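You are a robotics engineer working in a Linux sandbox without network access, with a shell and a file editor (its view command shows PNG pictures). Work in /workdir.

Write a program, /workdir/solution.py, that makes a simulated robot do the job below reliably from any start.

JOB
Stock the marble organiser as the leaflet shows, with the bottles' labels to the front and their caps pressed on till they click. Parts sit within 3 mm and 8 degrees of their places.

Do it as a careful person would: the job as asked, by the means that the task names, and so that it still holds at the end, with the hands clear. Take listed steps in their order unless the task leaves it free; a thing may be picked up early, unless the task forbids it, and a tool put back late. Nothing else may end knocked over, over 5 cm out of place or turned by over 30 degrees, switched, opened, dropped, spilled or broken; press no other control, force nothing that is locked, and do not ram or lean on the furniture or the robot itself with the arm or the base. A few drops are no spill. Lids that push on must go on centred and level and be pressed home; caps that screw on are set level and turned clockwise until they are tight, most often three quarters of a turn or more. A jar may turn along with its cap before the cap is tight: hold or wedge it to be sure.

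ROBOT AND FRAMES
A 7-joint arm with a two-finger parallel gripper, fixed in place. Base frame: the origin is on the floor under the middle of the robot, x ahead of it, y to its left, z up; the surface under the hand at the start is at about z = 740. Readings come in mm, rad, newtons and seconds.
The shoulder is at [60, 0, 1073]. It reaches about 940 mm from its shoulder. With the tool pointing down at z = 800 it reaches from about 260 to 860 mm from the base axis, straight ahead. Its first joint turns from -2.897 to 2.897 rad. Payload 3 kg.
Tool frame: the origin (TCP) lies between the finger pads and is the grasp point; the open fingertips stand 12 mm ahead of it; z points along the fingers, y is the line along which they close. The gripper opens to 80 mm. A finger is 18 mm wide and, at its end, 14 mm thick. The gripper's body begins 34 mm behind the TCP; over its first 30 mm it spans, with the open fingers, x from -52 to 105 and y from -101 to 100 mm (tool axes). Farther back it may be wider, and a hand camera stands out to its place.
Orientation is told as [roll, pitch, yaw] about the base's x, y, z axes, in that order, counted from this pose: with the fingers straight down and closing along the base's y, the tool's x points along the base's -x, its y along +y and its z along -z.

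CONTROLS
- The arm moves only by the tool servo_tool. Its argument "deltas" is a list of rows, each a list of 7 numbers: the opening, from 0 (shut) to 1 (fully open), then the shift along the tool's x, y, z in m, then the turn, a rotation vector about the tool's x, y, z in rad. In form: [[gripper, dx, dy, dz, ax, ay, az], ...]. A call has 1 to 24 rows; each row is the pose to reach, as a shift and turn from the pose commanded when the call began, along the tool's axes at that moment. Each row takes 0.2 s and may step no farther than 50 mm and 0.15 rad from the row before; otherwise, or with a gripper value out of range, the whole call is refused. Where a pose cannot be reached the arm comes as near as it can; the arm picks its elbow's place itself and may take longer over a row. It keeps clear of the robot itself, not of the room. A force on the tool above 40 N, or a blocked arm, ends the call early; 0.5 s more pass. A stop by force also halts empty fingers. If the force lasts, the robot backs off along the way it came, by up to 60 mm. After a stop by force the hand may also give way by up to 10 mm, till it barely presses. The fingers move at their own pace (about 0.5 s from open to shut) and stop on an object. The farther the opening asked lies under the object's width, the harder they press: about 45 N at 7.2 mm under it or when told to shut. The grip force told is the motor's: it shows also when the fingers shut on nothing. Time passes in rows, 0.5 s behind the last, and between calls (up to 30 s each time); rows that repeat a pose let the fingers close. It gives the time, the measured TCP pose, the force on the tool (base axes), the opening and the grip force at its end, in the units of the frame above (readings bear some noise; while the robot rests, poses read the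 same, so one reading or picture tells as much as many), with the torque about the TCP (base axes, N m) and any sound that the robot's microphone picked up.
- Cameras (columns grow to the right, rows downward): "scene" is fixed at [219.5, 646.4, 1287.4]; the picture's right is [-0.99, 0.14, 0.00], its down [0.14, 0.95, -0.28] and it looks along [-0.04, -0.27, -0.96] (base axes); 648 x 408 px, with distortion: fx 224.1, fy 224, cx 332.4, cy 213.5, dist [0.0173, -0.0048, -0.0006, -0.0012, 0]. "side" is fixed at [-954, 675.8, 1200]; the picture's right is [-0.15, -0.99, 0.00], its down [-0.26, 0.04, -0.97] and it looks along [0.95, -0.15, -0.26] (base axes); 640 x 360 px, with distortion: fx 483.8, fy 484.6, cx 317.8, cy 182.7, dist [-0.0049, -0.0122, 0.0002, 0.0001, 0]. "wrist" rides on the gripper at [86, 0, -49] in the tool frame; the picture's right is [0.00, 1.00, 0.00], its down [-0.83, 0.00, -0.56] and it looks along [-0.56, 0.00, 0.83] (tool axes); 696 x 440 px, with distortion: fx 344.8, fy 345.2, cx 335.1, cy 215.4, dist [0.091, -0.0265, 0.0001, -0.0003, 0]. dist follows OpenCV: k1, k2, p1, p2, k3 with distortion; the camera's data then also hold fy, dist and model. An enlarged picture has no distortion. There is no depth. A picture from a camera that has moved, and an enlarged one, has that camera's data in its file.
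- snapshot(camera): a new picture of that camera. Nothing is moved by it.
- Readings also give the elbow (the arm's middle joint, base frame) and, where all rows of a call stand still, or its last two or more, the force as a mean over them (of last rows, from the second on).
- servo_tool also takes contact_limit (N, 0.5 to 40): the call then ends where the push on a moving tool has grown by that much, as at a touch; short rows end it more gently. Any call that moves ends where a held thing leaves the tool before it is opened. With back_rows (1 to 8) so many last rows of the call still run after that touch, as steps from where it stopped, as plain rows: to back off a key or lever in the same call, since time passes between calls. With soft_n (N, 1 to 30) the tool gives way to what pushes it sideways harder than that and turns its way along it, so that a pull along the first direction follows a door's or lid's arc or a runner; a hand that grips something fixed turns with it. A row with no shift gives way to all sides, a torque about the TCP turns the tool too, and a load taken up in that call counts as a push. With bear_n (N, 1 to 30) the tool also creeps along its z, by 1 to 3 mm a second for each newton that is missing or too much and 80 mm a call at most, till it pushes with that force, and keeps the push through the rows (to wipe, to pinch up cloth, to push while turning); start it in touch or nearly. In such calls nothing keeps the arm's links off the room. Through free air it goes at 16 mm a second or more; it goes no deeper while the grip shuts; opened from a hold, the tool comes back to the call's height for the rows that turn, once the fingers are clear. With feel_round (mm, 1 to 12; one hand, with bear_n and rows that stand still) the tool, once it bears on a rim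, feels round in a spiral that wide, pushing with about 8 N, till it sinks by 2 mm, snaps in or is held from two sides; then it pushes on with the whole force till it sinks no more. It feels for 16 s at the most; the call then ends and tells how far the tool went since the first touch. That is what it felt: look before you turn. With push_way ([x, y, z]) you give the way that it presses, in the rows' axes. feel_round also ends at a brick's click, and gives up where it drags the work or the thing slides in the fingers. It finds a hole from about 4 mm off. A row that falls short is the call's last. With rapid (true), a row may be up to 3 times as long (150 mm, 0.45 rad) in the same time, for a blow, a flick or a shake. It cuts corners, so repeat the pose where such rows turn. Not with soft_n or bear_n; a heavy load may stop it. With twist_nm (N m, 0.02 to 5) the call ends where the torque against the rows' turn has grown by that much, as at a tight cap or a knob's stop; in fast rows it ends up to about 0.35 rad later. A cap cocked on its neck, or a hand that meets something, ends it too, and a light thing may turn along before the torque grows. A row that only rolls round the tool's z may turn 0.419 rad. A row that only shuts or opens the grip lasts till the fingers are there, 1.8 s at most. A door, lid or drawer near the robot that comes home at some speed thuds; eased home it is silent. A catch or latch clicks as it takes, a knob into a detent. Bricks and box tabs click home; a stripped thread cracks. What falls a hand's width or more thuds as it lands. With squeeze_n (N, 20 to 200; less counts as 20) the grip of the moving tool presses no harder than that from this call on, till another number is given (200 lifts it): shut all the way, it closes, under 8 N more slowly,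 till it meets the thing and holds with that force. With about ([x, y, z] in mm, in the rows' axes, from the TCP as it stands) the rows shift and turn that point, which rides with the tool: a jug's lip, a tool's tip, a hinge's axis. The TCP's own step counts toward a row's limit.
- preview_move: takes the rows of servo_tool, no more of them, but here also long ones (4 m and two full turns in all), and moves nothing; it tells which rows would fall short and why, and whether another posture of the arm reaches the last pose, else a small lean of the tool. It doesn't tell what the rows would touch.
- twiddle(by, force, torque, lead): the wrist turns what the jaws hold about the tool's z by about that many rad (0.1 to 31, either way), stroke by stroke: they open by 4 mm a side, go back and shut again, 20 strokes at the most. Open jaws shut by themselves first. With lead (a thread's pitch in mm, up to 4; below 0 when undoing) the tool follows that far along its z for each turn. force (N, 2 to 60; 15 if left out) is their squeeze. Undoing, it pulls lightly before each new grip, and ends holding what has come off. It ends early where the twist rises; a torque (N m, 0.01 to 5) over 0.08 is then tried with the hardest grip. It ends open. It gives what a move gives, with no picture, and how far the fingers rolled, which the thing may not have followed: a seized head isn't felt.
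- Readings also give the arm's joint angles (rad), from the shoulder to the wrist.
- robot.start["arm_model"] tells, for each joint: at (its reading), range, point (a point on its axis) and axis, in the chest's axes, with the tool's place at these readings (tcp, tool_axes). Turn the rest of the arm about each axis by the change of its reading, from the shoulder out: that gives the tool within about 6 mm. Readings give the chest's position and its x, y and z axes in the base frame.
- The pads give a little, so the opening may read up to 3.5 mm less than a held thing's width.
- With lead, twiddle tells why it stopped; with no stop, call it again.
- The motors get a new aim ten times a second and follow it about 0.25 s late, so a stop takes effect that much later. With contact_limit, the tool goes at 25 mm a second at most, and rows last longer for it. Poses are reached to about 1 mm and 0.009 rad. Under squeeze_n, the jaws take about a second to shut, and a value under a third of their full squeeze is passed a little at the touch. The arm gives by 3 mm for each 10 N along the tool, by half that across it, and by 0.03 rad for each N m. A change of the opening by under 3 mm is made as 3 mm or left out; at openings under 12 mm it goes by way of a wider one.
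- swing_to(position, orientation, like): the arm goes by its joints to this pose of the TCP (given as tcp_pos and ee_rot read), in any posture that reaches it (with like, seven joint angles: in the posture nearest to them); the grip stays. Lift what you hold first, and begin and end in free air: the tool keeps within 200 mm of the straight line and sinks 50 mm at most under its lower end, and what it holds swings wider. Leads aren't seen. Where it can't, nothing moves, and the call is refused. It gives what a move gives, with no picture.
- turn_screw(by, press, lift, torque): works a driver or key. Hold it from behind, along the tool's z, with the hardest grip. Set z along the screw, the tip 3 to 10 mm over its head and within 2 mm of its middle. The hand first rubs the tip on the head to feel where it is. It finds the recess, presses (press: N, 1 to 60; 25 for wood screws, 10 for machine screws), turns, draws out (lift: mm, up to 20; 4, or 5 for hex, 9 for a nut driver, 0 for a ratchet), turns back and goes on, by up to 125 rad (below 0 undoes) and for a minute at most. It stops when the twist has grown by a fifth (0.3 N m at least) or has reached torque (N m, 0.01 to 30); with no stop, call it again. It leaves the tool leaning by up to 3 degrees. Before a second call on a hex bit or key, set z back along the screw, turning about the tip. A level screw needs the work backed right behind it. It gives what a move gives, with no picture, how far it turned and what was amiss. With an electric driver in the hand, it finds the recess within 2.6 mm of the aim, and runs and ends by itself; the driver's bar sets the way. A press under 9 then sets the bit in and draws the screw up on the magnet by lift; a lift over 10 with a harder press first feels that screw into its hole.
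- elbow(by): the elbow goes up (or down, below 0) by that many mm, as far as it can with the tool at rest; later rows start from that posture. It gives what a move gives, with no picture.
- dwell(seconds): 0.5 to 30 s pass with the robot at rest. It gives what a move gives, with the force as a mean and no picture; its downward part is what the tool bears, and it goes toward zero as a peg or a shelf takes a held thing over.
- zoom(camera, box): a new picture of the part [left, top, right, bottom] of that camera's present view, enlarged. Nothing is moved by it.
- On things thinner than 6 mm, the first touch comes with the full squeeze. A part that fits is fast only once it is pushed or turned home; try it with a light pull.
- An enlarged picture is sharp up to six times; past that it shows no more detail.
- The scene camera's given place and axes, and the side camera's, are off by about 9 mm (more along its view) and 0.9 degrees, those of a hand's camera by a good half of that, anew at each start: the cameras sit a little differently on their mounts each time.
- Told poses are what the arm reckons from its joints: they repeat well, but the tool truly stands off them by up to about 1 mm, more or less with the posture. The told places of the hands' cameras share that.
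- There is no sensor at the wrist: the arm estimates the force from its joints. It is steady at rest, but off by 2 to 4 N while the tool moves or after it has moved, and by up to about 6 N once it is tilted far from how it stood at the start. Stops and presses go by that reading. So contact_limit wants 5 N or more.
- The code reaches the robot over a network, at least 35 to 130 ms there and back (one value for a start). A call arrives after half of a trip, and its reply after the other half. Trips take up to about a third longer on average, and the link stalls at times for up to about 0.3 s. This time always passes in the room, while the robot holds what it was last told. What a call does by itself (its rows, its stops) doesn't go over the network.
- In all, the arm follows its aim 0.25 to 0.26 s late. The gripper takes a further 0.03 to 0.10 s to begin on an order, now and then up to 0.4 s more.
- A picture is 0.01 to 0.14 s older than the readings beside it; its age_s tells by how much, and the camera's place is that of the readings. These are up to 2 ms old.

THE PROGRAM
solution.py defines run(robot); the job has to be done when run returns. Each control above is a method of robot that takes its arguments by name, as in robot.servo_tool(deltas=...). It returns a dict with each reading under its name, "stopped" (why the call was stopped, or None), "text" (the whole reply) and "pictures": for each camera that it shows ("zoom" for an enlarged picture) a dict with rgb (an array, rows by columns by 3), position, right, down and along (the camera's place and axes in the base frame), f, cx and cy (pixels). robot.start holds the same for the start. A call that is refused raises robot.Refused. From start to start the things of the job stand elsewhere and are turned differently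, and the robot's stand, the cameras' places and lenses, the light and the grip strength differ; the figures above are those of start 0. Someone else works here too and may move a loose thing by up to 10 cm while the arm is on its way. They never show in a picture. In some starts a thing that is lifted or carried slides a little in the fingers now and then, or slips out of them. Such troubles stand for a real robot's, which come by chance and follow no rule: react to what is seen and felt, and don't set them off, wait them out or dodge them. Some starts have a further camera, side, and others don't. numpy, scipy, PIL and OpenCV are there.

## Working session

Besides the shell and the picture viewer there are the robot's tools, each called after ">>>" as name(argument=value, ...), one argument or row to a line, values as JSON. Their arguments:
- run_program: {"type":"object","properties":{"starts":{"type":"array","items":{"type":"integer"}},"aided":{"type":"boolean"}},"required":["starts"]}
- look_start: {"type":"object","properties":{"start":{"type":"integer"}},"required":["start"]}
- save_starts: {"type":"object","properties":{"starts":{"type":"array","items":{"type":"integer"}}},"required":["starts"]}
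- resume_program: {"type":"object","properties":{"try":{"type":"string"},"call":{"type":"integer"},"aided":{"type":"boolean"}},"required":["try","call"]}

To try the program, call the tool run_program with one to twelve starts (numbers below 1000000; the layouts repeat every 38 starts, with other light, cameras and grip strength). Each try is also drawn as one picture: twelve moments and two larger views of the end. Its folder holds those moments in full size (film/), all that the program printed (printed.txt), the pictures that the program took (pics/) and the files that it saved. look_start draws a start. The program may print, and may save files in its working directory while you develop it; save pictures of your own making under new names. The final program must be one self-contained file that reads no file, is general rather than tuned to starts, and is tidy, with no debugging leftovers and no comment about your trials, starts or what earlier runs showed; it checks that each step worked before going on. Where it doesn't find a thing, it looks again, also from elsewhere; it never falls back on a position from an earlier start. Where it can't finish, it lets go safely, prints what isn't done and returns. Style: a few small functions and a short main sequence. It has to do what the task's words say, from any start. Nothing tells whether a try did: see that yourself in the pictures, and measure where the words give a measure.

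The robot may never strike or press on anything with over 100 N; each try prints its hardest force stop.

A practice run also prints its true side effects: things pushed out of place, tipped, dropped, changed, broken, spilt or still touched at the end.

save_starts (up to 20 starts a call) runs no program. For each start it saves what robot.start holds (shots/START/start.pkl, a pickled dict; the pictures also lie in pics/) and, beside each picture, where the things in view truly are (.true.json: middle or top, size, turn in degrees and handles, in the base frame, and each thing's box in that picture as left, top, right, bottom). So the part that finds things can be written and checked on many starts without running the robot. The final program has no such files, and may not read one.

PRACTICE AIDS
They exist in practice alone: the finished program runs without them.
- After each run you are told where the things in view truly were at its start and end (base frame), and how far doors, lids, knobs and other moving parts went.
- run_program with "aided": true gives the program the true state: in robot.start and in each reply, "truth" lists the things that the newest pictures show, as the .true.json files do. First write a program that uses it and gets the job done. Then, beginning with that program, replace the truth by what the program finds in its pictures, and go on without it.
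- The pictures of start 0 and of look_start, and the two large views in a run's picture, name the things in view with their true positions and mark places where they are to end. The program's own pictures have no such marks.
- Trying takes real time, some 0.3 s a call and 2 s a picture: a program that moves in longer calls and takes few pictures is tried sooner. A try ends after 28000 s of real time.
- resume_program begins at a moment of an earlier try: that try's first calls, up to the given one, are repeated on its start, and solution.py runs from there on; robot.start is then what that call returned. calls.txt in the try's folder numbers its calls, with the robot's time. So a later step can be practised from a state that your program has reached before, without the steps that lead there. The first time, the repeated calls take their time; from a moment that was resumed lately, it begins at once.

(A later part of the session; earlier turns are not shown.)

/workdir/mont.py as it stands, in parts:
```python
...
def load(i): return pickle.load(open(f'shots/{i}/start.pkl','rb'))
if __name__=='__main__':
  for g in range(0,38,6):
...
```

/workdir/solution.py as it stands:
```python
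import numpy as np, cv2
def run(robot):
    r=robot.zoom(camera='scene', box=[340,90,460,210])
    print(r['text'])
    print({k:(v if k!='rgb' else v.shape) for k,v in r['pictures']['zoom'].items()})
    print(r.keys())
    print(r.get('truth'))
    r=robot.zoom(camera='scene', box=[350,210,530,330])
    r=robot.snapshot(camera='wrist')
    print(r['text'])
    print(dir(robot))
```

View /workdir/runs/003_start5/film.png

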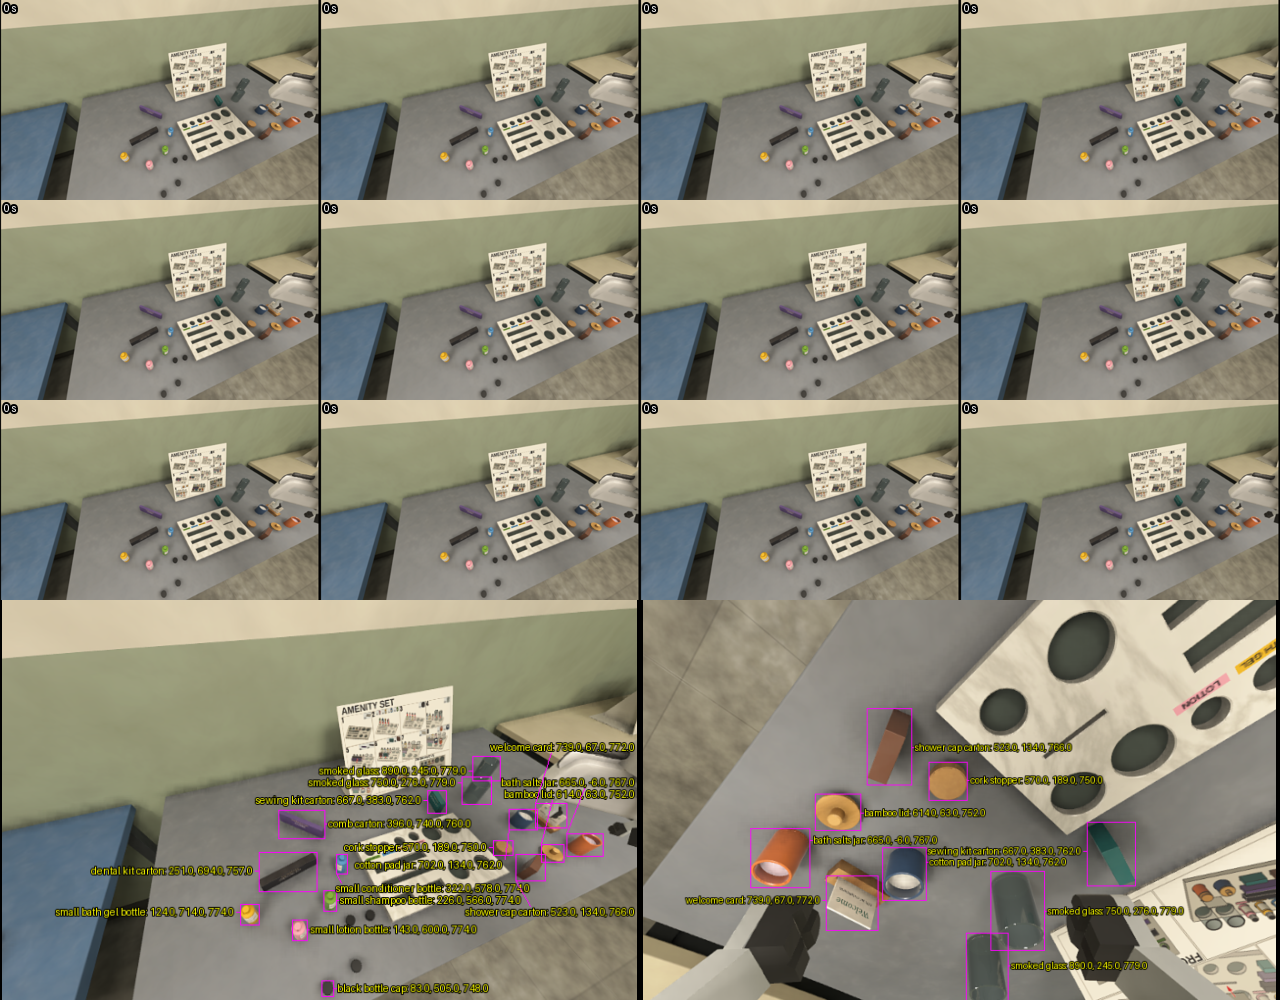

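View /workdir/runs/003_start5/pics/001_zoom.png

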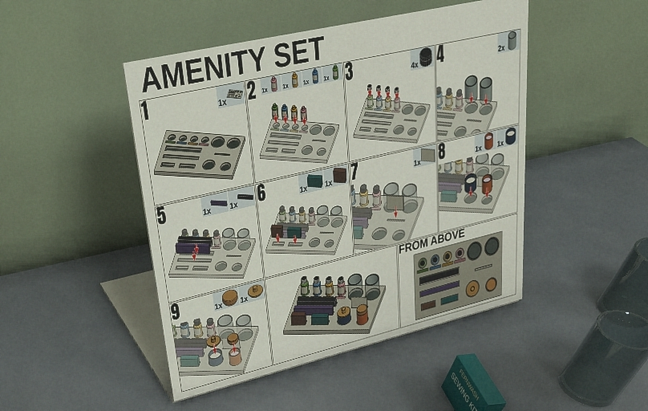

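View /workdir/runs/003_start5/pics/002_zoom.png

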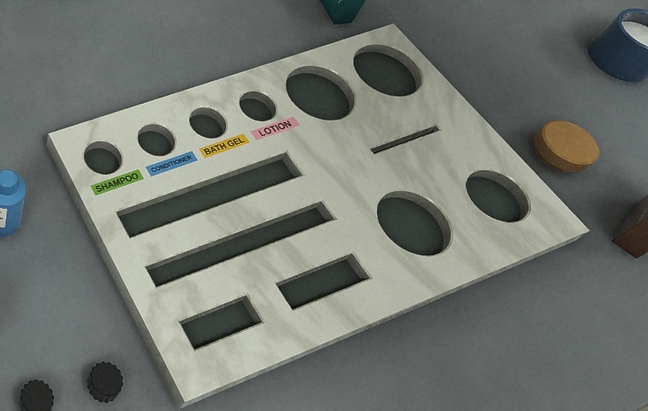

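```bash
cd /workdir; cat > geo.py <<'E'
import numpy as np, cv2, json, pickle
from scipy.spatial.transform import Rotation as Rot
def loadpic(path):
    p=json.load(open(path.replace('.png','.json')))
    for k in ('position','right','down','along'): p[k]=np.array(p[k],float)
    p['rgb']=cv2.imread(path)[:,:,::-1].copy()
    return p
def Kd(p):
    return np.array([[p['f'],0,p['cx']],[0,p.get('fy',p['f']),p['cy']],[0,0,1.]]), np.array(p.get('dist',np.zeros(5)),float)
def axes(p): return np.array([p['right'],p['down'],p['along']])
def rays(p,uv):
    K,d=Kd(p); n=cv2.undistortPoints(np.array(uv,float).reshape(-1,1,2),K,d).reshape(-1,2)
    return np.c_[n,np.ones(len(n))]@axes(p)
def onplane(p,uv,z):
    r=rays(p,uv); t=(z-p['position'][2])/r[:,2]
    return p['position']+r*t[:,None]
def project(p,X):
    K,d=Kd(p); c=(np.array(X,float).reshape(-1,3)-p['position'])@axes(p).T
    return cv2.projectPoints(c,np.zeros(3),np.zeros(3),K,d)[0].reshape(-1,2)
E
python3 -c "
from geo import *
p=loadpic('runs/003_start5/pics/001_zoom.png')
print(onplane(p,[[174,401],[521,312],[100,283]],740))
p=loadpic('runs/003_start5/pics/002_zoom.png')
c=onplane(p,[[47,134],[394,23],[589,231],[183,403]],756);print(c, np.linalg.norm(c-np.roll(c,1,0),axis=1))
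"
python3 -c "
import json,glob,numpy as np
for i in range(38):
    names={}
    for f in glob.glob(f'shots/{i}/pics/*.true.json'):
        for t in json.load(open(f))['things']:
            names[(t['name'],tuple(t['centre']))]=t
    print(i,len(names),sorted(set(n for n,c in names)) if i==0 else '', set(t['foot_top_z'][0] for t in names.values()), 'rmax',max(np.hypot(*t['centre'][:2]) for t in names.values()).round(), 'rmin',min(np.hypot(*t['centre'][:2]) for t in names.values()).round())
    for (n,c),t in names.items():
        if not any(k in n for k in ['bottle','carton','glass','jar','lid','cork','welcome card']): print('   ',t)
"
```

```text
[[546.56014239 645.10110771 740.        ]
 [826.47781355 353.572494   740.        ]
 [678.60682829 784.62631491 740.        ]]
[[388.34619974 578.39346938 756.        ]
 [631.50837656 335.02012012 756.        ]
 [479.79853104 187.39923266 756.        ]
 [238.13892233 429.0925999  756.        ]] [211.78521151 344.03260219 211.67853846 341.78216783]
0 16 ['bamboo lid', 'bath salts jar', 'black bottle cap', 'comb carton', 'cork stopper', 'cotton pad jar', 'dental kit carton', 'sewing kit carton', 'shower cap carton', 'small bath gel bottle', 'small conditioner bottle', 'small lotion bottle', 'small shampoo bottle', 'smoked glass', 'welcome card'] {744.0, 740.0} rmax 835.0 rmin 411.0
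1 16  {744.0, 740.0} rmax 858.0 rmin 416.0
2 16  {744.0, 740.0} rmax 773.0 rmin 381.0
3 16  {744.0, 740.0} rmax 925.0 rmin 423.0
4 16  {744.0, 740.0} rmax 895.0 rmin 461.0
5 16  {744.0, 740.0} rmax 923.0 rmin 512.0
6 16  {744.0, 740.0} rmax 794.0 rmin 562.0
7 16  {744.0, 740.0} rmax 867.0 rmin 378.0
8 16  {744.0, 740.0} rmax 945.0 rmin 490.0
9 16  {744.0, 740.0} rmax 820.0 rmin 303.0
10 16  {744.0, 740.0} rmax 834.0 rmin 451.0
11 16  {744.0, 740.0} rmax 918.0 rmin 297.0
12 16  {744.0, 740.0} rmax 817.0 rmin 409.0
13 16  {744.0, 740.0} rmax 955.0 rmin 478.0
14 16  {744.0, 740.0} rmax 888.0 rmin 406.0
15 16  {744.0, 740.0} rmax 928.0 rmin 423.0
16 16  {744.0, 740.0} rmax 809.0 rmin 400.0
17 16  {744.0, 740.0} rmax 936.0 rmin 587.0
18 16  {744.0, 740.0} rmax 868.0 rmin 382.0
19 16  {744.0, 740.0} rmax 793.0 rmin 381.0
20 16  {744.0, 740.0} rmax 906.0 rmin 425.0
21 16  {744.0, 740.0} rmax 870.0 rmin 429.0
22 16  {744.0, 740.0} rmax 881.0 rmin 374.0
23 16  {744.0, 740.0} rmax 910.0 rmin 444.0
24 16  {744.0, 740.0} rmax 880.0 rmin 341.0
25 16  {744.0, 740.0} rmax 847.0 rmin 482.0
26 16  {744.0, 740.0} rmax 924.0 rmin 425.0
27 16  {744.0, 740.0} rmax 812.0 rmin 283.0
28 16  {744.0, 740.0} rmax 841.0 rmin 409.0
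29 16  {744.0, 740.0} rmax 937.0 rmin 514.0
30 16  {744.0, 740.0} rmax 962.0 rmin 572.0
31 16  {744.0, 740.0} rmax 907.0 rmin 514.0
32 16  {744.0, 740.0} rmax 834.0 rmin 414.0
33 16  {744.0, 740.0} rmax 873.0 rmin 404.0
34 16  {744.0, 740.0} rmax 862.0 rmin 395.0
35 16  {744.0, 740.0} rmax 944.0 rmin 464.0
36 16  {744.0, 740.0} rmax 912.0 rmin 494.0
37 16  {744.0, 740.0} rmax 902.0 rmin 466.0
```

```bash
cd /workdir; cat > truth.py <<'E'
import json,glob,numpy as np
def things(i):
    names={}
    for f in glob.glob(f'shots/{i}/pics/*.true.json'):
        for t in json.load(open(f))['things']:
            names[(t['name'],tuple(t['centre']))]=t
    return list(names.values())
E
python3 -c "
from truth import *
for i in range(38):
    T=things(i)
    print(i,[(t['name'],t['centre'][:2],round(np.hypot(t['centre'][0]-60,t['centre'][1])),t['yaw']) for t in T if np.hypot(t['centre'][0]-60,t['centre'][1])>780 or np.hypot(t['centre'][0]-60,t['centre'][1])<300])
"
python3 -c "
from truth import *
import cv2
W=330
img=np.full((W*5,W*8,3),255,np.uint8)
col={'shampoo':(0,160,0),'cond':(255,120,0),'bath gel':(0,200,255),'lotion':(200,150,255),'dental':(0,0,0),'comb':(160,0,120),'shower':(30,50,110),'sewing':(130,130,0),'glass':(150,150,150),'cotton':(120,40,0),'bamboo':(60,160,220),'salts':(0,80,255),'cork':(60,120,180),'card':(0,0,255),'cap':(0,0,0)}
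s=W/2000
for i in range(38):
    o=np.array([(i%8)*W+W/2,(i//8)*W+W*0.75])
    P=lambda p:tuple((o+s*np.array([-p[1],-p[0]])).round().astype(int))
    cv2.circle(img,P((60,0)),int(800*s),(200,200,200));cv2.circle(img,P((60,0)),3,(0,0,0))
    cv2.putText(img,str(i),((i%8)*W+5,(i//8)*W+20),0,.7,0,2)
    for t in things(i):
        c=[v for k,v in col.items() if k in t['name']][0]
        if t['size'][0]==t['size'][1]: cv2.circle(img,P(t['centre']),max(1,int(t['size'][0]/2*s)),c,-1)
        else:
            a=np.radians(t['yaw']);d=np.array([np.cos(a),np.sin(a),0])*t['size'][0]/2
            cv2.line(img,P(t['centre']+d),P(t['centre']-d),c,3)
cv2.imwrite('v/lay.png',cv2.resize(img,None,fx=.75,fy=.75,interpolation=cv2.INTER_AREA))
"
```

```text
0 [('dental kit carton', [322.0, 770.0], 813, 124.0)]
1 [('comb carton', [325.0, 734.0], 780, 61.0), ('shower cap carton', [786.0, 344.0], 803, -114.0), ('sewing kit carton', [849.0, 112.0], 797, 179.0)]
2 []
3 [('bamboo lid', [924.0, -33.0], 865, -161.0)]
4 [('comb carton', [358.0, 820.0], 872, -120.0), ('smoked glass', [822.0, 313.0], 824, 148.0)]
5 [('comb carton', [396.0, 740.0], 813, 89.0), ('smoked glass', [890.0, 245.0], 865, -126.0)]
6 []
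7 [('dental kit carton', [788.0, -283.0], 781, 56.0), ('bath salts jar', [280.0, -821.0], 850, 91.0)]
8 [('comb carton', [282.0, 846.0], 875, -121.0), ('bath salts jar', [914.0, 241.0], 887, 6.0)]
9 [('dental kit carton', [318.0, -126.0], 287, -132.0), ('shower cap carton', [188.0, -238.0], 270, 91.0), ('smoked glass', [-16.0, -820.0], 824, 163.0), ('cork stopper', [315.0, -745.0], 787, 152.0)]
10 []
11 [('small lotion bottle', [425.0, 698.0], 788, -33.0), ('comb carton', [603.0, 692.0], 880, -52.0), ('cotton pad jar', [273.0, 118.0], 244, 41.0), ('bamboo lid', [302.0, -48.0], 247, 67.0), ('black bottle cap', [438.0, 770.0], 858, -117.0)]
12 []
13 [('smoked glass', [860.0, 246.0], 837, -44.0), ('smoked glass', [942.0, 160.0], 896, -116.0), ('bath salts jar', [835.0, 152.0], 790, -59.0), ('cork stopper', [865.0, 84.0], 809, -126.0)]
14 [('sewing kit carton', [92.0, -781.0], 782, -148.0), ('smoked glass', [363.0, -810.0], 865, 116.0)]
15 [('dental kit carton', [850.0, 373.0], 874, 93.0), ('smoked glass', [855.0, -260.0], 836, 77.0)]
16 []
17 [('dental kit carton', [215.0, 813.0], 828, -123.0), ('comb carton', [453.0, 793.0], 885, 128.0), ('smoked glass', [912.0, 209.0], 877, -131.0)]
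18 [('comb carton', [229.0, 799.0], 817, -118.0), ('smoked glass', [739.0, 456.0], 818, -114.0)]
19 []
20 [('cork stopper', [902.0, 86.0], 846, 32.0)]
21 [('comb carton', [344.0, 799.0], 848, -108.0)]
22 [('sewing kit carton', [846.0, 245.0], 823, 62.0), ('bath salts jar', [854.0, 52.0], 796, 33.0)]
23 [('comb carton', [154.0, 806.0], 811, 118.0), ('shower cap carton', [765.0, 493.0], 860, -153.0)]
24 [('sewing kit carton', [338.0, 45.0], 282, -93.0), ('smoked glass', [855.0, -207.0], 822, 28.0)]
25 [('comb carton', [153.0, 833.0], 838, 82.0)]
26 [('dental kit carton', [142.0, 812.0], 816, -21.0), ('bath salts jar', [789.0, 480.0], 873, -5.0)]
27 [('dental kit carton', [375.0, 715.0], 781, 10.0), ('bamboo lid', [279.0, -200.0], 297, -145.0), ('cork stopper', [276.0, -62.0], 225, -164.0)]
28 [('smoked glass', [138.0, -830.0], 834, 129.0)]
29 [('dental kit carton', [346.0, 788.0], 838, 41.0), ('comb carton', [187.0, 833.0], 843, 137.0), ('smoked glass', [706.0, 457.0], 791, 62.0), ('cork stopper', [897.0, 270.0], 879, -95.0)]
30 [('small lotion bottle', [256.0, 780.0], 804, 41.0), ('dental kit carton', [396.0, 757.0], 828, 176.0), ('shower cap carton', [835.0, 327.0], 841, -171.0), ('smoked glass', [913.0, 302.0], 905, 27.0)]
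31 [('comb carton', [145.0, 781.0], 786, -2.0), ('sewing kit carton', [885.0, 200.0], 849, 11.0), ('smoked glass', [787.0, 328.0], 798, -100.0)]
32 [('comb carton', [733.0, 398.0], 782, 43.0)]
33 [('sewing kit carton', [848.0, 7.0], 788, 177.0), ('smoked glass', [866.0, 114.0], 814, -46.0)]
34 [('comb carton', [816.0, 278.0], 805, 103.0), ('smoked glass', [680.0, -504.0], 799, 48.0)]
35 [('dental kit carton', [837.0, 394.0], 871, 167.0), ('cotton pad jar', [821.0, -465.0], 892, 152.0)]
36 [('smoked glass', [863.0, 294.0], 855, 137.0)]
37 [('sewing kit carton', [836.0, -109.0], 784, -85.0), ('cotton pad jar', [883.0, 185.0], 844, -104.0)]
```

View /workdir/v/lay.png

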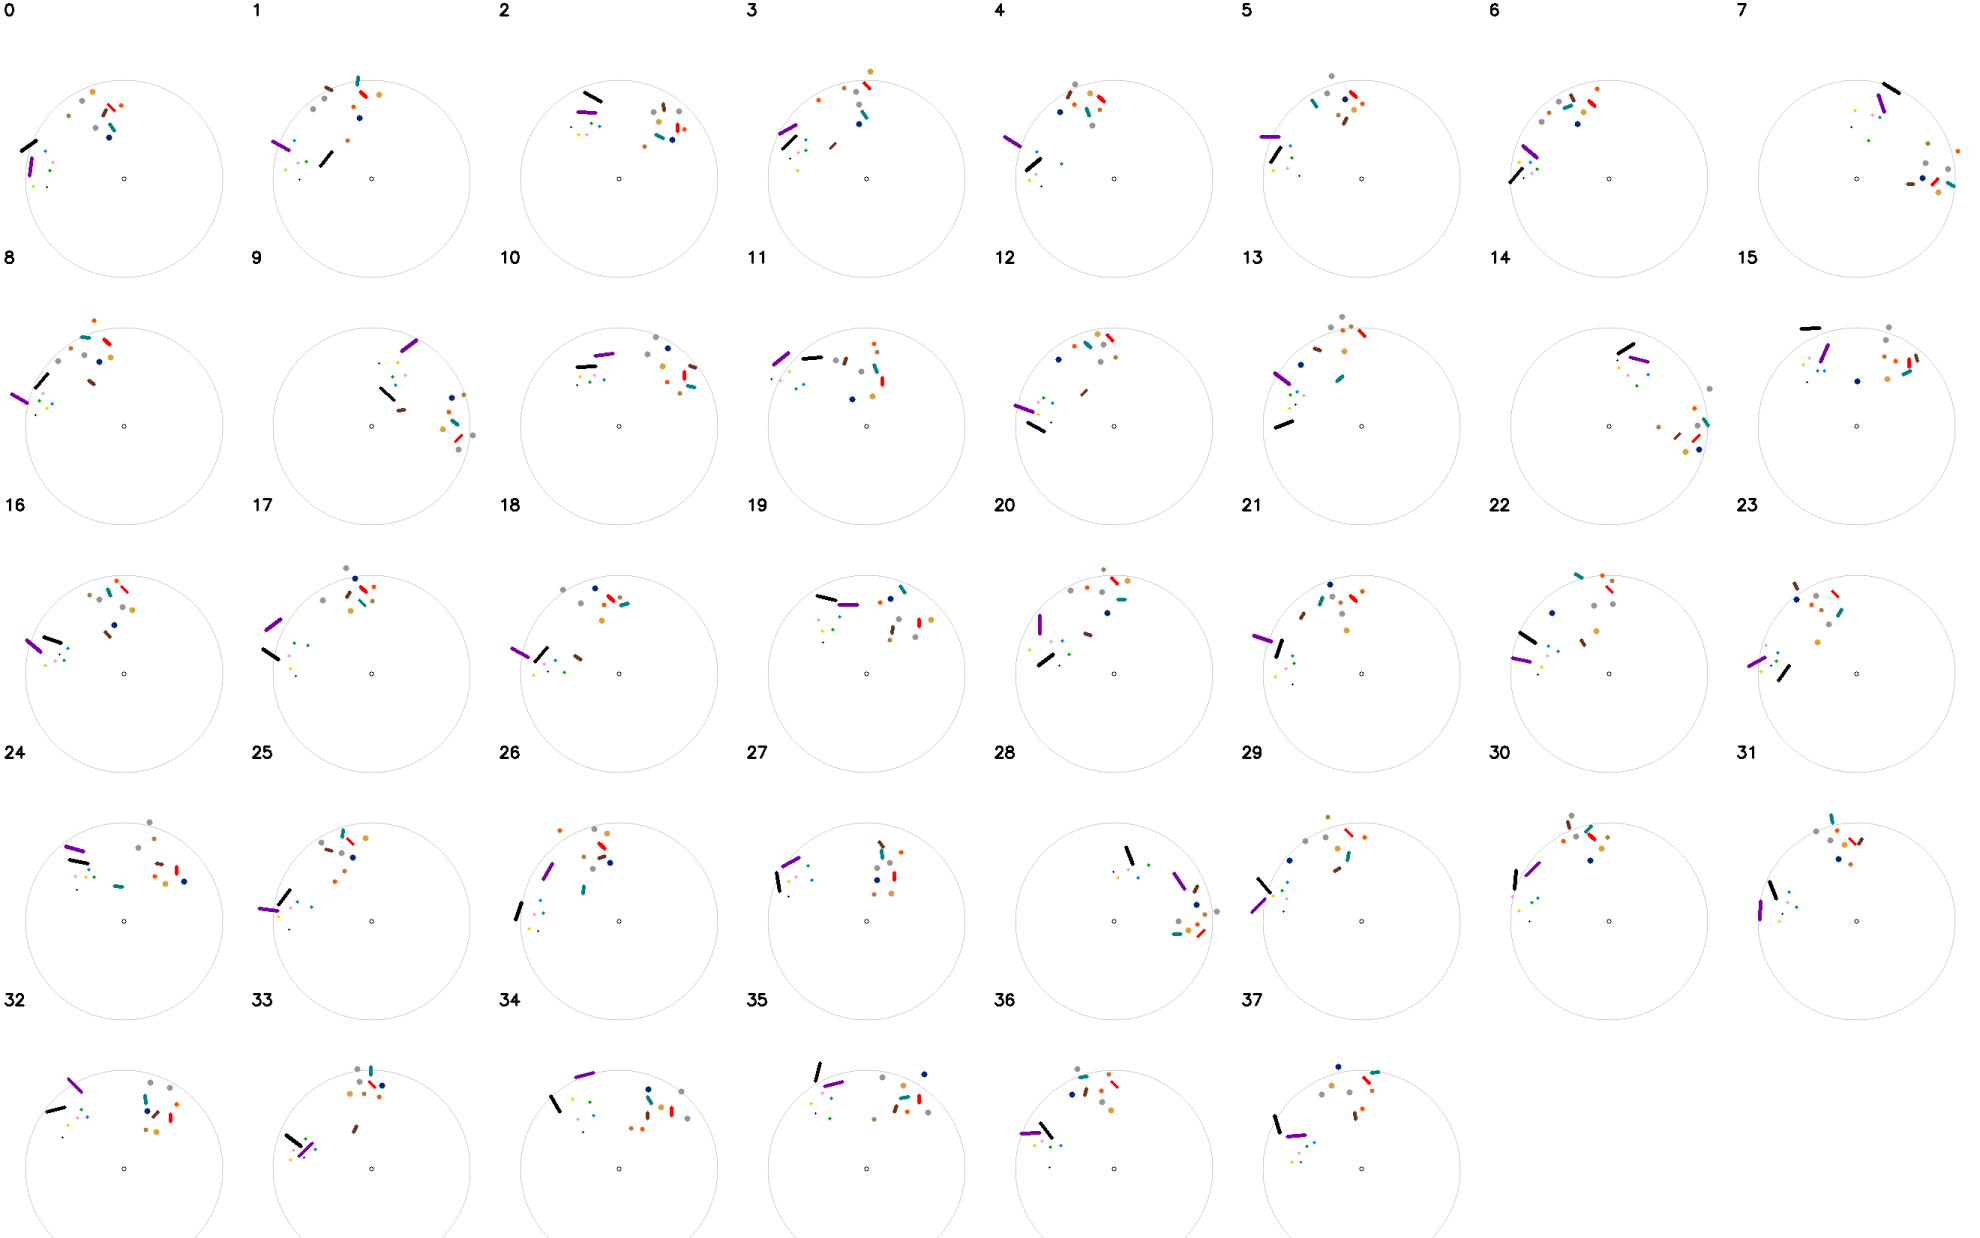

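```bash
cd /workdir; cat > lib0.py <<'E'
import numpy as np, cv2
from scipy.spatial.transform import Rotation as Rot
R0=np.diag([-1.,1,-1])
def rot(roll,pitch,yaw): return Rot.from_euler('xyz',[roll,pitch,yaw]).as_matrix()@R0
class Arm:
    def __init__(s,robot):
        s.robot=robot; s.take(robot.start); s.g=1.0
        s.cp,s.cR=s.p.copy(),s.R.copy()
    def take(s,r):
        s.r=r; s.p=np.array(r['tcp_pos'],float); s.R=rot(*r['ee_rot'])
    def rows(s,p,R,g,step=45,turn=0.14):
        d=s.cR.T@(np.array(p,float)-s.cp); w=Rot.from_matrix(s.cR.T@R).as_rotvec()
        n=int(max(1,np.ceil(np.linalg.norm(d)/step),np.ceil(np.linalg.norm(w)/turn)))
        return [[g,*(d*k/n/1000),*(w*k/n)] for k in range(1,n+1)]
    def go(s,p,R=None,g=None,step=45,hold=0,verbose=True,**kw):
        R=s.cR if R is None else R
        if g is not None: s.g=g
        while True:
            rows=s.rows(p,R,s.g,step); done=len(rows)+hold<=24
            rows=(rows+[rows[-1]]*hold)[:24]
            r=s.robot.servo_tool(deltas=[[float(x) for x in q] for q in rows],**kw); s.take(r)
            q=np.array(rows[-1]); s.cp=s.cp+s.cR@q[1:4]*1000; s.cR=s.cR@Rot.from_rotvec(q[4:]).as_matrix()
            if verbose: print('go',np.round(p,1),'->',r['tcp_pos'],r['ee_rot'],'err',np.round(s.p-s.cp,1),np.round(Rot.from_matrix(s.R@s.cR.T).as_rotvec(),3),'F',r['ft_force'],'gap',r['finger_gap'],r['finger_force'],r['stopped'],'t',r['time_s'],list(r['pictures']))
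            if r['stopped']:
                print(r['text']); s.cp,s.cR=s.p.copy(),s.R.copy(); return r
            if done: return r
E
cat lib0.py > solution.py; cat >> solution.py <<'E'
def run(robot):
    a=Arm(robot)
    r=a.go([500,400,1050],rot(0,0,np.pi/4)); print(r['text'])
    r=a.go([470,380,1000],rot(0,-0.5,np.pi/4)); print(r['text'])
    p=robot.snapshot(camera='wrist')['pictures']['wrist']
    print(p['position'],p['along'])
    for x in range(120,560,150):
        for y in range(0,300,95):
            robot.zoom(camera='wrist',box=[x,y,x+174,y+110])
    print(robot.preview_move(deltas=[[1,0,0,0.6,0,0,0]])['text'])
E
```

```text
(no output)
```

>>> run_program(
  starts=[5],
)

```text
start 5: the program ran to its end; ended at 5 s after 16 calls; force stops 0; side effects: none; picture: runs/004_start5/film.png
truly, at the start (base frame, mm): small shampoo bottle middle [226.0, 566.0, 774.0], turned -10.0 degrees; small conditioner bottle middle [322.0, 578.0, 774.0], turned -126.0 degrees; small bath gel bottle middle [124.0, 714.0, 774.0], turned -35.0 degrees; small lotion bottle middle [143.0, 600.0, 774.0], turned 11.0 degrees; dental kit carton middle [251.0, 694.0, 757.0], turned 146.0 degrees; comb carton middle [396.0, 740.0, 760.0], turned 89.0 degrees; shower cap carton middle [523.0, 134.0, 766.0], turned 155.0 degrees; sewing kit carton middle [667.0, 383.0, 762.0], turned -147.0 degrees; smoked glass middle [750.0, 276.0, 779.0], turned -31.0 degrees; smoked glass middle [890.0, 245.0, 779.0], turned -126.0 degrees; cotton pad jar middle [702.0, 134.0, 762.0], turned -46.0 degrees; bamboo lid middle [614.0, 63.0, 752.0], turned -62.0 degrees; bath salts jar middle [665.0, -6.0, 767.0], turned 75.0 degrees; cork stopper middle [570.0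, 189.0, 750.0], turned -49.0 degrees; welcome card middle [739.0, 67.0, 772.0], turned 45.0 degrees; black bottle cap middle [83.0, 505.0, 748.0], turned -78.0 degrees
truly, at the end (base frame, mm): small shampoo bottle middle [226.0, 566.0, 774.0], turned -10.0 degrees; small conditioner bottle middle [322.0, 578.0, 774.0], turned -126.0 degrees; small bath gel bottle middle [124.0, 714.0, 774.0], turned -35.0 degrees; small lotion bottle middle [143.0, 600.0, 774.0], turned 11.0 degrees; dental kit carton middle [251.0, 694.0, 757.0], turned 146.0 degrees; comb carton middle [396.0, 740.0, 760.0], turned 89.0 degrees; shower cap carton middle [523.0, 134.0, 766.0], turned 155.0 degrees; sewing kit carton middle [667.0, 383.0, 762.0], turned -147.0 degrees; smoked glass middle [750.0, 276.0, 779.0], turned -31.0 degrees; smoked glass middle [890.0, 245.0, 779.0], turned -126.0 degrees; cotton pad jar middle [702.0, 134.0, 762.0], turned -46.0 degrees; bamboo lid middle [614.0, 63.0, 752.0], turned -62.0 degrees; bath salts jar middle [665.0, -6.0, 767.0], turned 75.0 degrees; cork stopper middle [570.0, 189.0, 750.0], turned -49.0 degrees; welcome card middle [739.0, 67.0, 772.0], turned 45.0 degrees; black bottle cap middle [83.0, 505.0, 748.0], turned -78.0 degrees
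go [ 500  400 1050] -> [500.0, 400.6, 1050.5] [-0.005, 0.0, 0.789] err [0.  0.6 0.5] [-0.004 -0.004  0.004] F [0.5, 1.3, 0.1] gap 80.1 0.1 None t 1.8 []
time_s: 1.8
tcp_pos: [500.0, 400.6, 1050.5]
ee_rot: [-0.005, 0.0, 0.789]
ft_force: [0.5, 1.3, 0.1]
torque: [-0.2, 0.04, -0.32]
finger_gap: 80.1
finger_force: 0.1
joint angles: [0.578, 0.161, 0.171, 1.92, -0.037, 1.063, -0.024]
elbow: [162.0, 82.9, 1372.0]
joints allow a turn about the tool's z of: [2.094, -3.665]
chest position: [0.0, 0.1, 1072.9]
chest axes: [[1.0, 0.0, 0.0], [0.0, 1.0, 0.0], [0.0, 0.0, 1.0]]
go [ 470  380 1000] -> [469.6, 380.8, 999.8] [0.002, -0.503, 0.786] err [-0.4  0.8 -0.2] [ 0.003 -0.001  0.002] F [-0.1, 0.9, 1.1] gap 80.1 0.0 None t 3.2 []
time_s: 3.2
tcp_pos: [469.6, 380.8, 999.8]
ee_rot: [0.002, -0.503, 0.786]
ft_force: [-0.1, 0.9, 1.1]
torque: [-0.09, 0.09, -0.09]
finger_gap: 80.1
finger_force: 0.0
joint angles: [0.572, -0.009, 0.187, 2.482, 0.101, 0.166, -0.124]
elbow: [118.0, 55.1, 1389.9]
joints allow a turn about the tool's z of: [2.094, -3.491]
chest position: [0.1, 0.2, 1072.9]
chest axes: [[1.0, 0.0, -0.0001], [0.0, 1.0, -0.0001], [0.0001, 0.0001, 1.0]]
[ 398.6  310.2 1001.1] [ 0.6283  0.6311 -0.4549]
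would fall short: row 1 (row 1: joint 2 at its end (1 is at the shoulder); short by 112.0 mm and 0.0 rad; no clear posture reaches the last pose from here)
```

```bash
cd /workdir; ls runs/004_start5/pics | head -40; cat > tile.py <<'E'
import sys,cv2,numpy as np
def tile(files,out,cols=2,scale=1.0,label=True):
    ims=[cv2.imread(f) for f in files]
    h=max(i.shape[0] for i in ims);w=max(i.shape[1] for i in ims)
    T=np.zeros((h*((len(ims)+cols-1)//cols),w*cols,3),np.uint8)
    for k,(i,f) in enumerate(zip(ims,files)):
        if label: cv2.putText(i,f.split('/')[-1][:-4],(3,14),0,.5,(0,0,255),1)
        T[k//cols*h:k//cols*h+i.shape[0],k%cols*w:k%cols*w+i.shape[1]]=i
    cv2.imwrite(out,cv2.resize(T,None,fx=scale,fy=scale,interpolation=cv2.INTER_AREA))
if __name__=='__main__': tile(sys.argv[4:],sys.argv[1],int(sys.argv[2]),float(sys.argv[3]))
E
P=runs/004_start5/pics; python3 tile.py v/a.png 3 0.9 $P/005_zoom.png $P/009_zoom.png $P/013_zoom.png $P/006_zoom.png $P/010_zoom.png $P/014_zoom.png $P/003_wrist.png  $P/004_zoom.png $P/008_zoom.png
```

```text
000_scene.json
000_scene.png
000_side.json
000_side.png
000_wrist.json
000_wrist.png
003_wrist.json
003_wrist.png
004_zoom.json
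004_zoom.png
005_zoom.json
005_zoom.png
006_zoom.json
006_zoom.png
007_zoom.json
007_zoom.png
008_zoom.json
008_zoom.png
009_zoom.json
009_zoom.png
010_zoom.json
010_zoom.png
011_zoom.json
011_zoom.png
012_zoom.json
012_zoom.png
013_zoom.json
013_zoom.png
014_zoom.json
014_zoom.png
015_zoom.json
015_zoom.png
```

View /workdir/v/a.png

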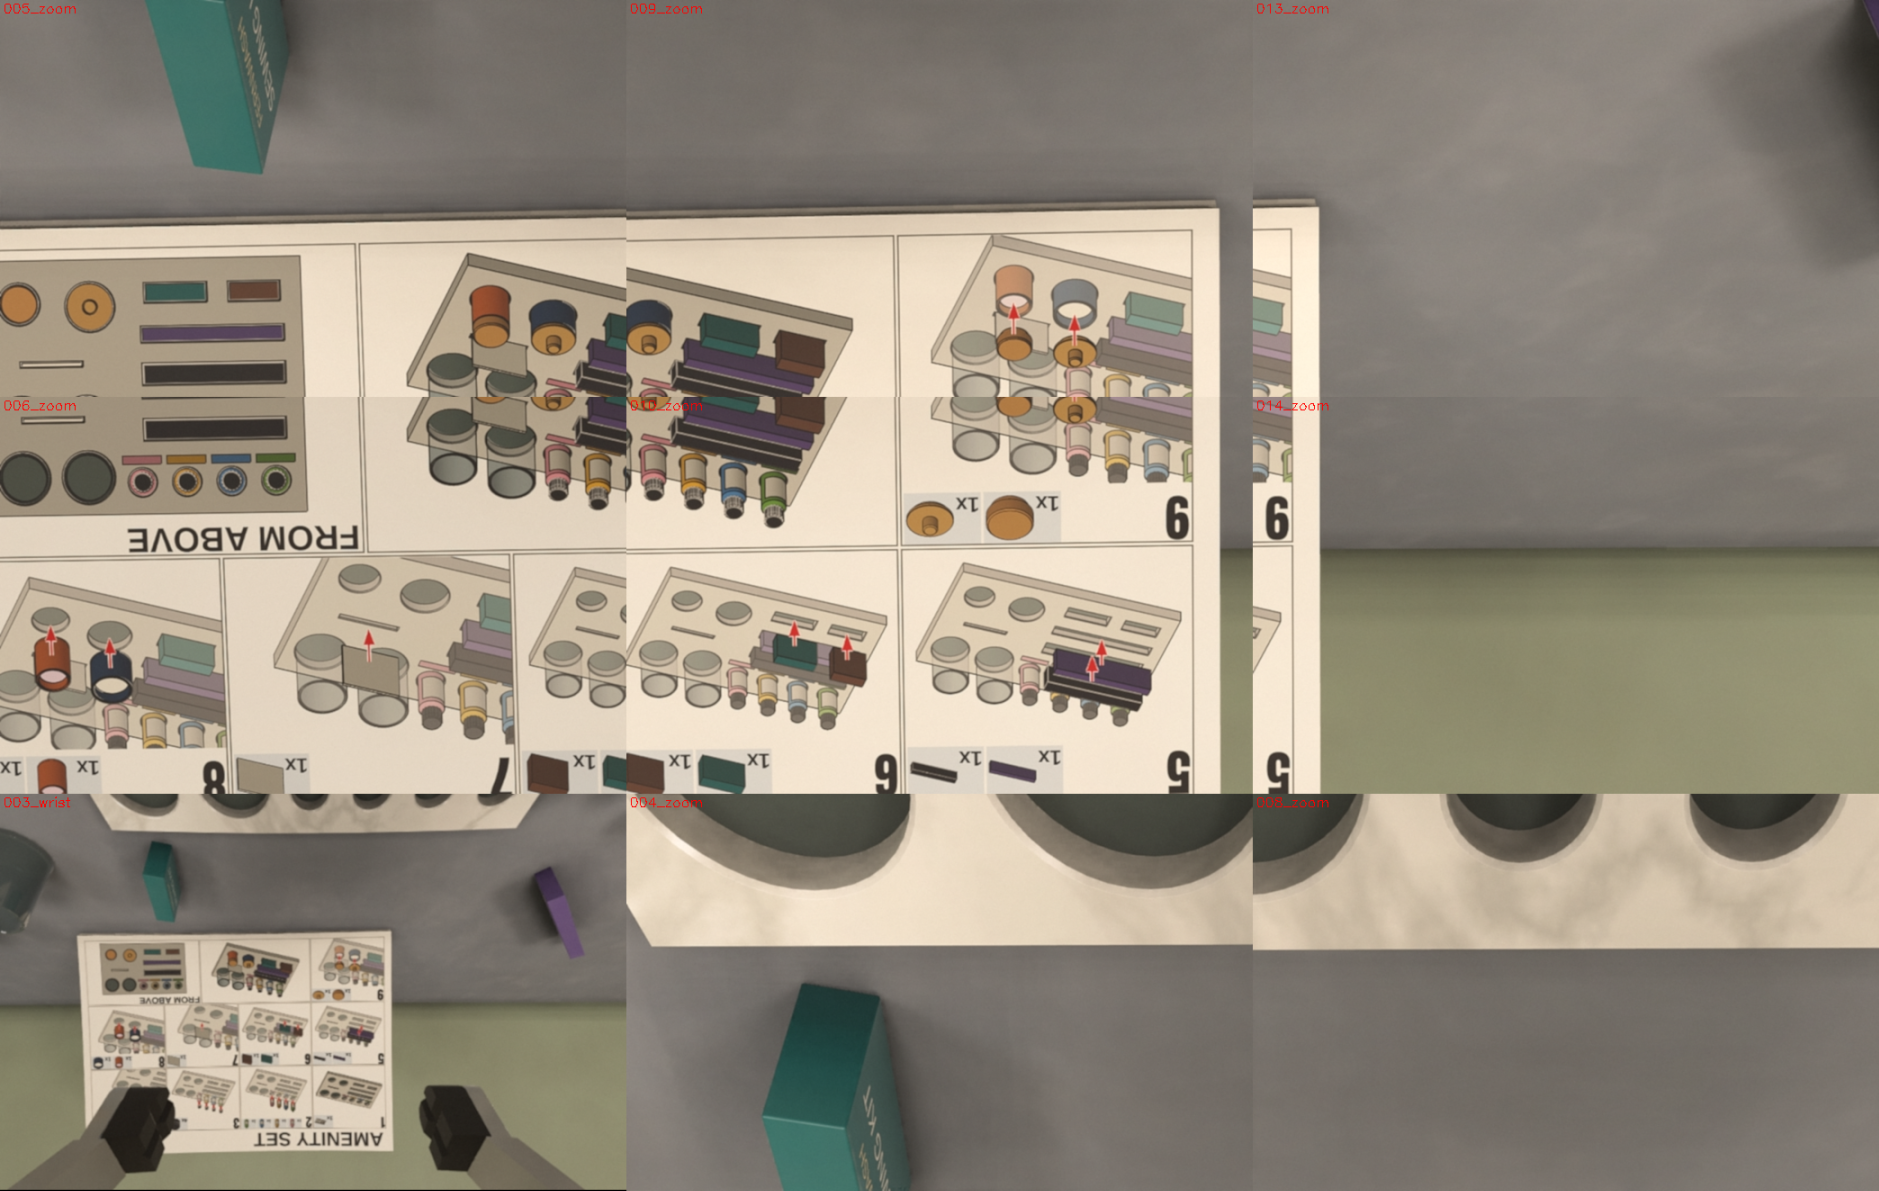

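```bash
cd /workdir; cat >> lib0.py <<'E'
def project(p,X):
    c=(np.array(X,float).reshape(-1,3)-p['position'])@np.array([p['right'],p['down'],p['along']]).T
    K=np.array([[p['f'],0,p['cx']],[0,p.get('fy',p['f']),p['cy']],[0,0,1.]])
    return cv2.projectPoints(c,np.zeros(3),np.zeros(3),K,np.array(p.get('dist',np.zeros(5)),float))[0].reshape(-1,2)
def zoom_at(robot,pic,X,size,cam='wrist'):
    u,v=project(pic,X)[0]; d=(np.array(X)-pic['position'])@pic['along']; h=size/2*pic['f']/d; w=h*696/440
    try: return robot.zoom(camera=cam,box=[int(max(0,u-w)),int(max(0,v-h)),int(min(696,u+w)),int(min(440,v+h))])['pictures']['zoom']
    except robot.Refused as e: print('refused',e)
E
cat lib0.py > solution.py; cat >> solution.py <<'E'
def run(robot):
    a=Arm(robot)
    r=a.go([500,400,1050],rot(0,0,np.pi/4))
    r=a.go([520,400,1000],rot(0,-0.75,np.pi/4))
    p=robot.snapshot(camera='wrist')['pictures']['wrist']
    for y in (40,135,230):
      for x in (110,290):
            robot.zoom(camera='wrist',box=[x,y,x+190,y+120])
    r=a.go([400,400,1000],rot(0,0,np.pi/4))
    r=a.go([150,480,900],rot(0,-0.4,np.pi/2))
    p=robot.snapshot(camera='wrist')['pictures']['wrist']
    for X,s in (([226,566,774],90),([143,600,774],90),([124,714,774],90),([83,505,748],40),([251,694,757],100)): zoom_at(robot,p,X,s)
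    r=a.go([400,400,1000],rot(0,0,np.pi/4))
    r=a.go([560,60,920],rot(0,-0.4,0))
    p=robot.snapshot(camera='wrist')['pictures']['wrist']
    for X,s in (([523,134,766],90),([614,63,752],60),([665,-6,767],90),([570,189,750],60),([702,134,762],80),([739,67,772],90),([750,276,779],120)): zoom_at(robot,p,X,s)
E
```

```text
(no output)
```

>>> run_program(
  starts=[5],
)

```text
start 5: the program ran to its end; ended at 15 s after 27 calls; force stops 0; side effects: none; picture: runs/005_start5/film.png
truly, at the start (base frame, mm): small shampoo bottle middle [226.0, 566.0, 774.0], turned -10.0 degrees; small conditioner bottle middle [322.0, 578.0, 774.0], turned -126.0 degrees; small bath gel bottle middle [124.0, 714.0, 774.0], turned -35.0 degrees; small lotion bottle middle [143.0, 600.0, 774.0], turned 11.0 degrees; dental kit carton middle [251.0, 694.0, 757.0], turned 146.0 degrees; comb carton middle [396.0, 740.0, 760.0], turned 89.0 degrees; shower cap carton middle [523.0, 134.0, 766.0], turned 155.0 degrees; sewing kit carton middle [667.0, 383.0, 762.0], turned -147.0 degrees; smoked glass middle [750.0, 276.0, 779.0], turned -31.0 degrees; smoked glass middle [890.0, 245.0, 779.0], turned -126.0 degrees; cotton pad jar middle [702.0, 134.0, 762.0], turned -46.0 degrees; bamboo lid middle [614.0, 63.0, 752.0], turned -62.0 degrees; bath salts jar middle [665.0, -6.0, 767.0], turned 75.0 degrees; cork stopper middle [570.0, 189.0, 750.0], turned -49.0 degrees; welcome card middle [739.0, 67.0, 772.0], turned 45.0 degrees; black bottle cap middle [83.0, 505.0, 748.0], turned -78.0 degrees
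truly, at the end (base frame, mm): small shampoo bottle middle [226.0, 566.0, 774.0], turned -10.0 degrees; small conditioner bottle middle [322.0, 578.0, 774.0], turned -126.0 degrees; small bath gel bottle middle [124.0, 714.0, 774.0], turned -35.0 degrees; small lotion bottle middle [143.0, 600.0, 774.0], turned 11.0 degrees; dental kit carton middle [251.0, 694.0, 757.0], turned 146.0 degrees; comb carton middle [396.0, 740.0, 760.0], turned 89.0 degrees; shower cap carton middle [523.0, 134.0, 766.0], turned 155.0 degrees; sewing kit carton middle [667.0, 383.0, 762.0], turned -147.0 degrees; smoked glass middle [750.0, 276.0, 779.0], turned -31.0 degrees; smoked glass middle [890.0, 245.0, 779.0], turned -126.0 degrees; cotton pad jar middle [702.0, 134.0, 762.0], turned -46.0 degrees; bamboo lid middle [614.0, 63.0, 752.0], turned -62.0 degrees; bath salts jar middle [665.0, -6.0, 767.0], turned 75.0 degrees; cork stopper middle [570.0, 189.0, 750.0], turned -49.0 degrees; welcome card middle [739.0, 67.0, 772.0], turned 45.0 degrees; black bottle cap middle [83.0, 505.0, 748.0], turned -78.0 degrees
go [ 500  400 1050] -> [500.0, 400.6, 1050.5] [-0.005, 0.0, 0.789] err [0.  0.6 0.5] [-0.004 -0.004  0.004] F [0.5, 1.3, 0.1] gap 80.1 0.1 None t 1.8 []
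go [ 520  400 1000] -> [520.0, 400.3, 999.7] [-0.004, -0.751, 0.788] err [ 0.   0.3 -0.3] [-0.001 -0.003 -0.   ] F [-1.3, 0.6, 0.4] gap 80.1 0.0 None t 3.9 []
go [ 400  400 1000] -> [399.5, 400.1, 1000.5] [-0.004, -0.002, 0.784] err [-0.5  0.1  0.5] [-0.001 -0.004 -0.001] F [1.1, 1.8, -0.1] gap 80.1 0.1 None t 6.5 []
go [150 480 900] -> [150.2, 479.5, 899.9] [-0.007, -0.398, 1.571] err [ 0.2 -0.5 -0.1] [-0.002 -0.006 -0.003] F [0.1, 1.9, -0.8] gap 80.1 0.1 None t 8.6 []
go [ 400  400 1000] -> [399.9, 401.0, 1000.5] [0.0, 0.002, 0.789] err [-0.1  1.   0.5] [-0.001  0.001  0.004] F [-0.2, 1.7, -1.2] gap 80.1 0.1 None t 12.1 []
go [560  60 920] -> [560.1, 60.1, 919.9] [-0.002, -0.403, 0.004] err [ 0.1  0.1 -0.1] [-0.002 -0.003  0.003] F [0.6, 0.2, 1.2] gap 80.1 0.0 None t 14.5 []
```

```bash
cd /workdir; python3 -c "
import cv2,glob
for f in sorted(glob.glob('runs/005_start5/pics/0*.png')):
    cv2.imwrite('v/r_'+f.split('/')[-1],cv2.imread(f)[::-1,::-1])
"; ls v/r_*; python3 tile.py v/a.png 2 1 v/r_009* v/r_008* v/r_007* v/r_006* v/r_005* v/r_004*;  python3 tile.py v/b.png 3 0.9 v/r_01[2-7]*; python3 tile.py v/c.png 3 0.9 v/r_02[0-9]*
```

```text
v/r_000_scene.png
v/r_000_side.png
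v/r_000_wrist.png
v/r_003_wrist.png
v/r_004_zoom.png
v/r_005_zoom.png
v/r_006_zoom.png
v/r_007_zoom.png
v/r_008_zoom.png
v/r_009_zoom.png
v/r_013_wrist.png
v/r_014_zoom.png
v/r_015_zoom.png
v/r_016_zoom.png
v/r_017_zoom.png
v/r_018_zoom.png
v/r_022_wrist.png
v/r_023_zoom.png
v/r_024_zoom.png
v/r_025_zoom.png
v/r_026_zoom.png
v/r_027_zoom.png
v/r_028_zoom.png
v/r_029_zoom.png
```

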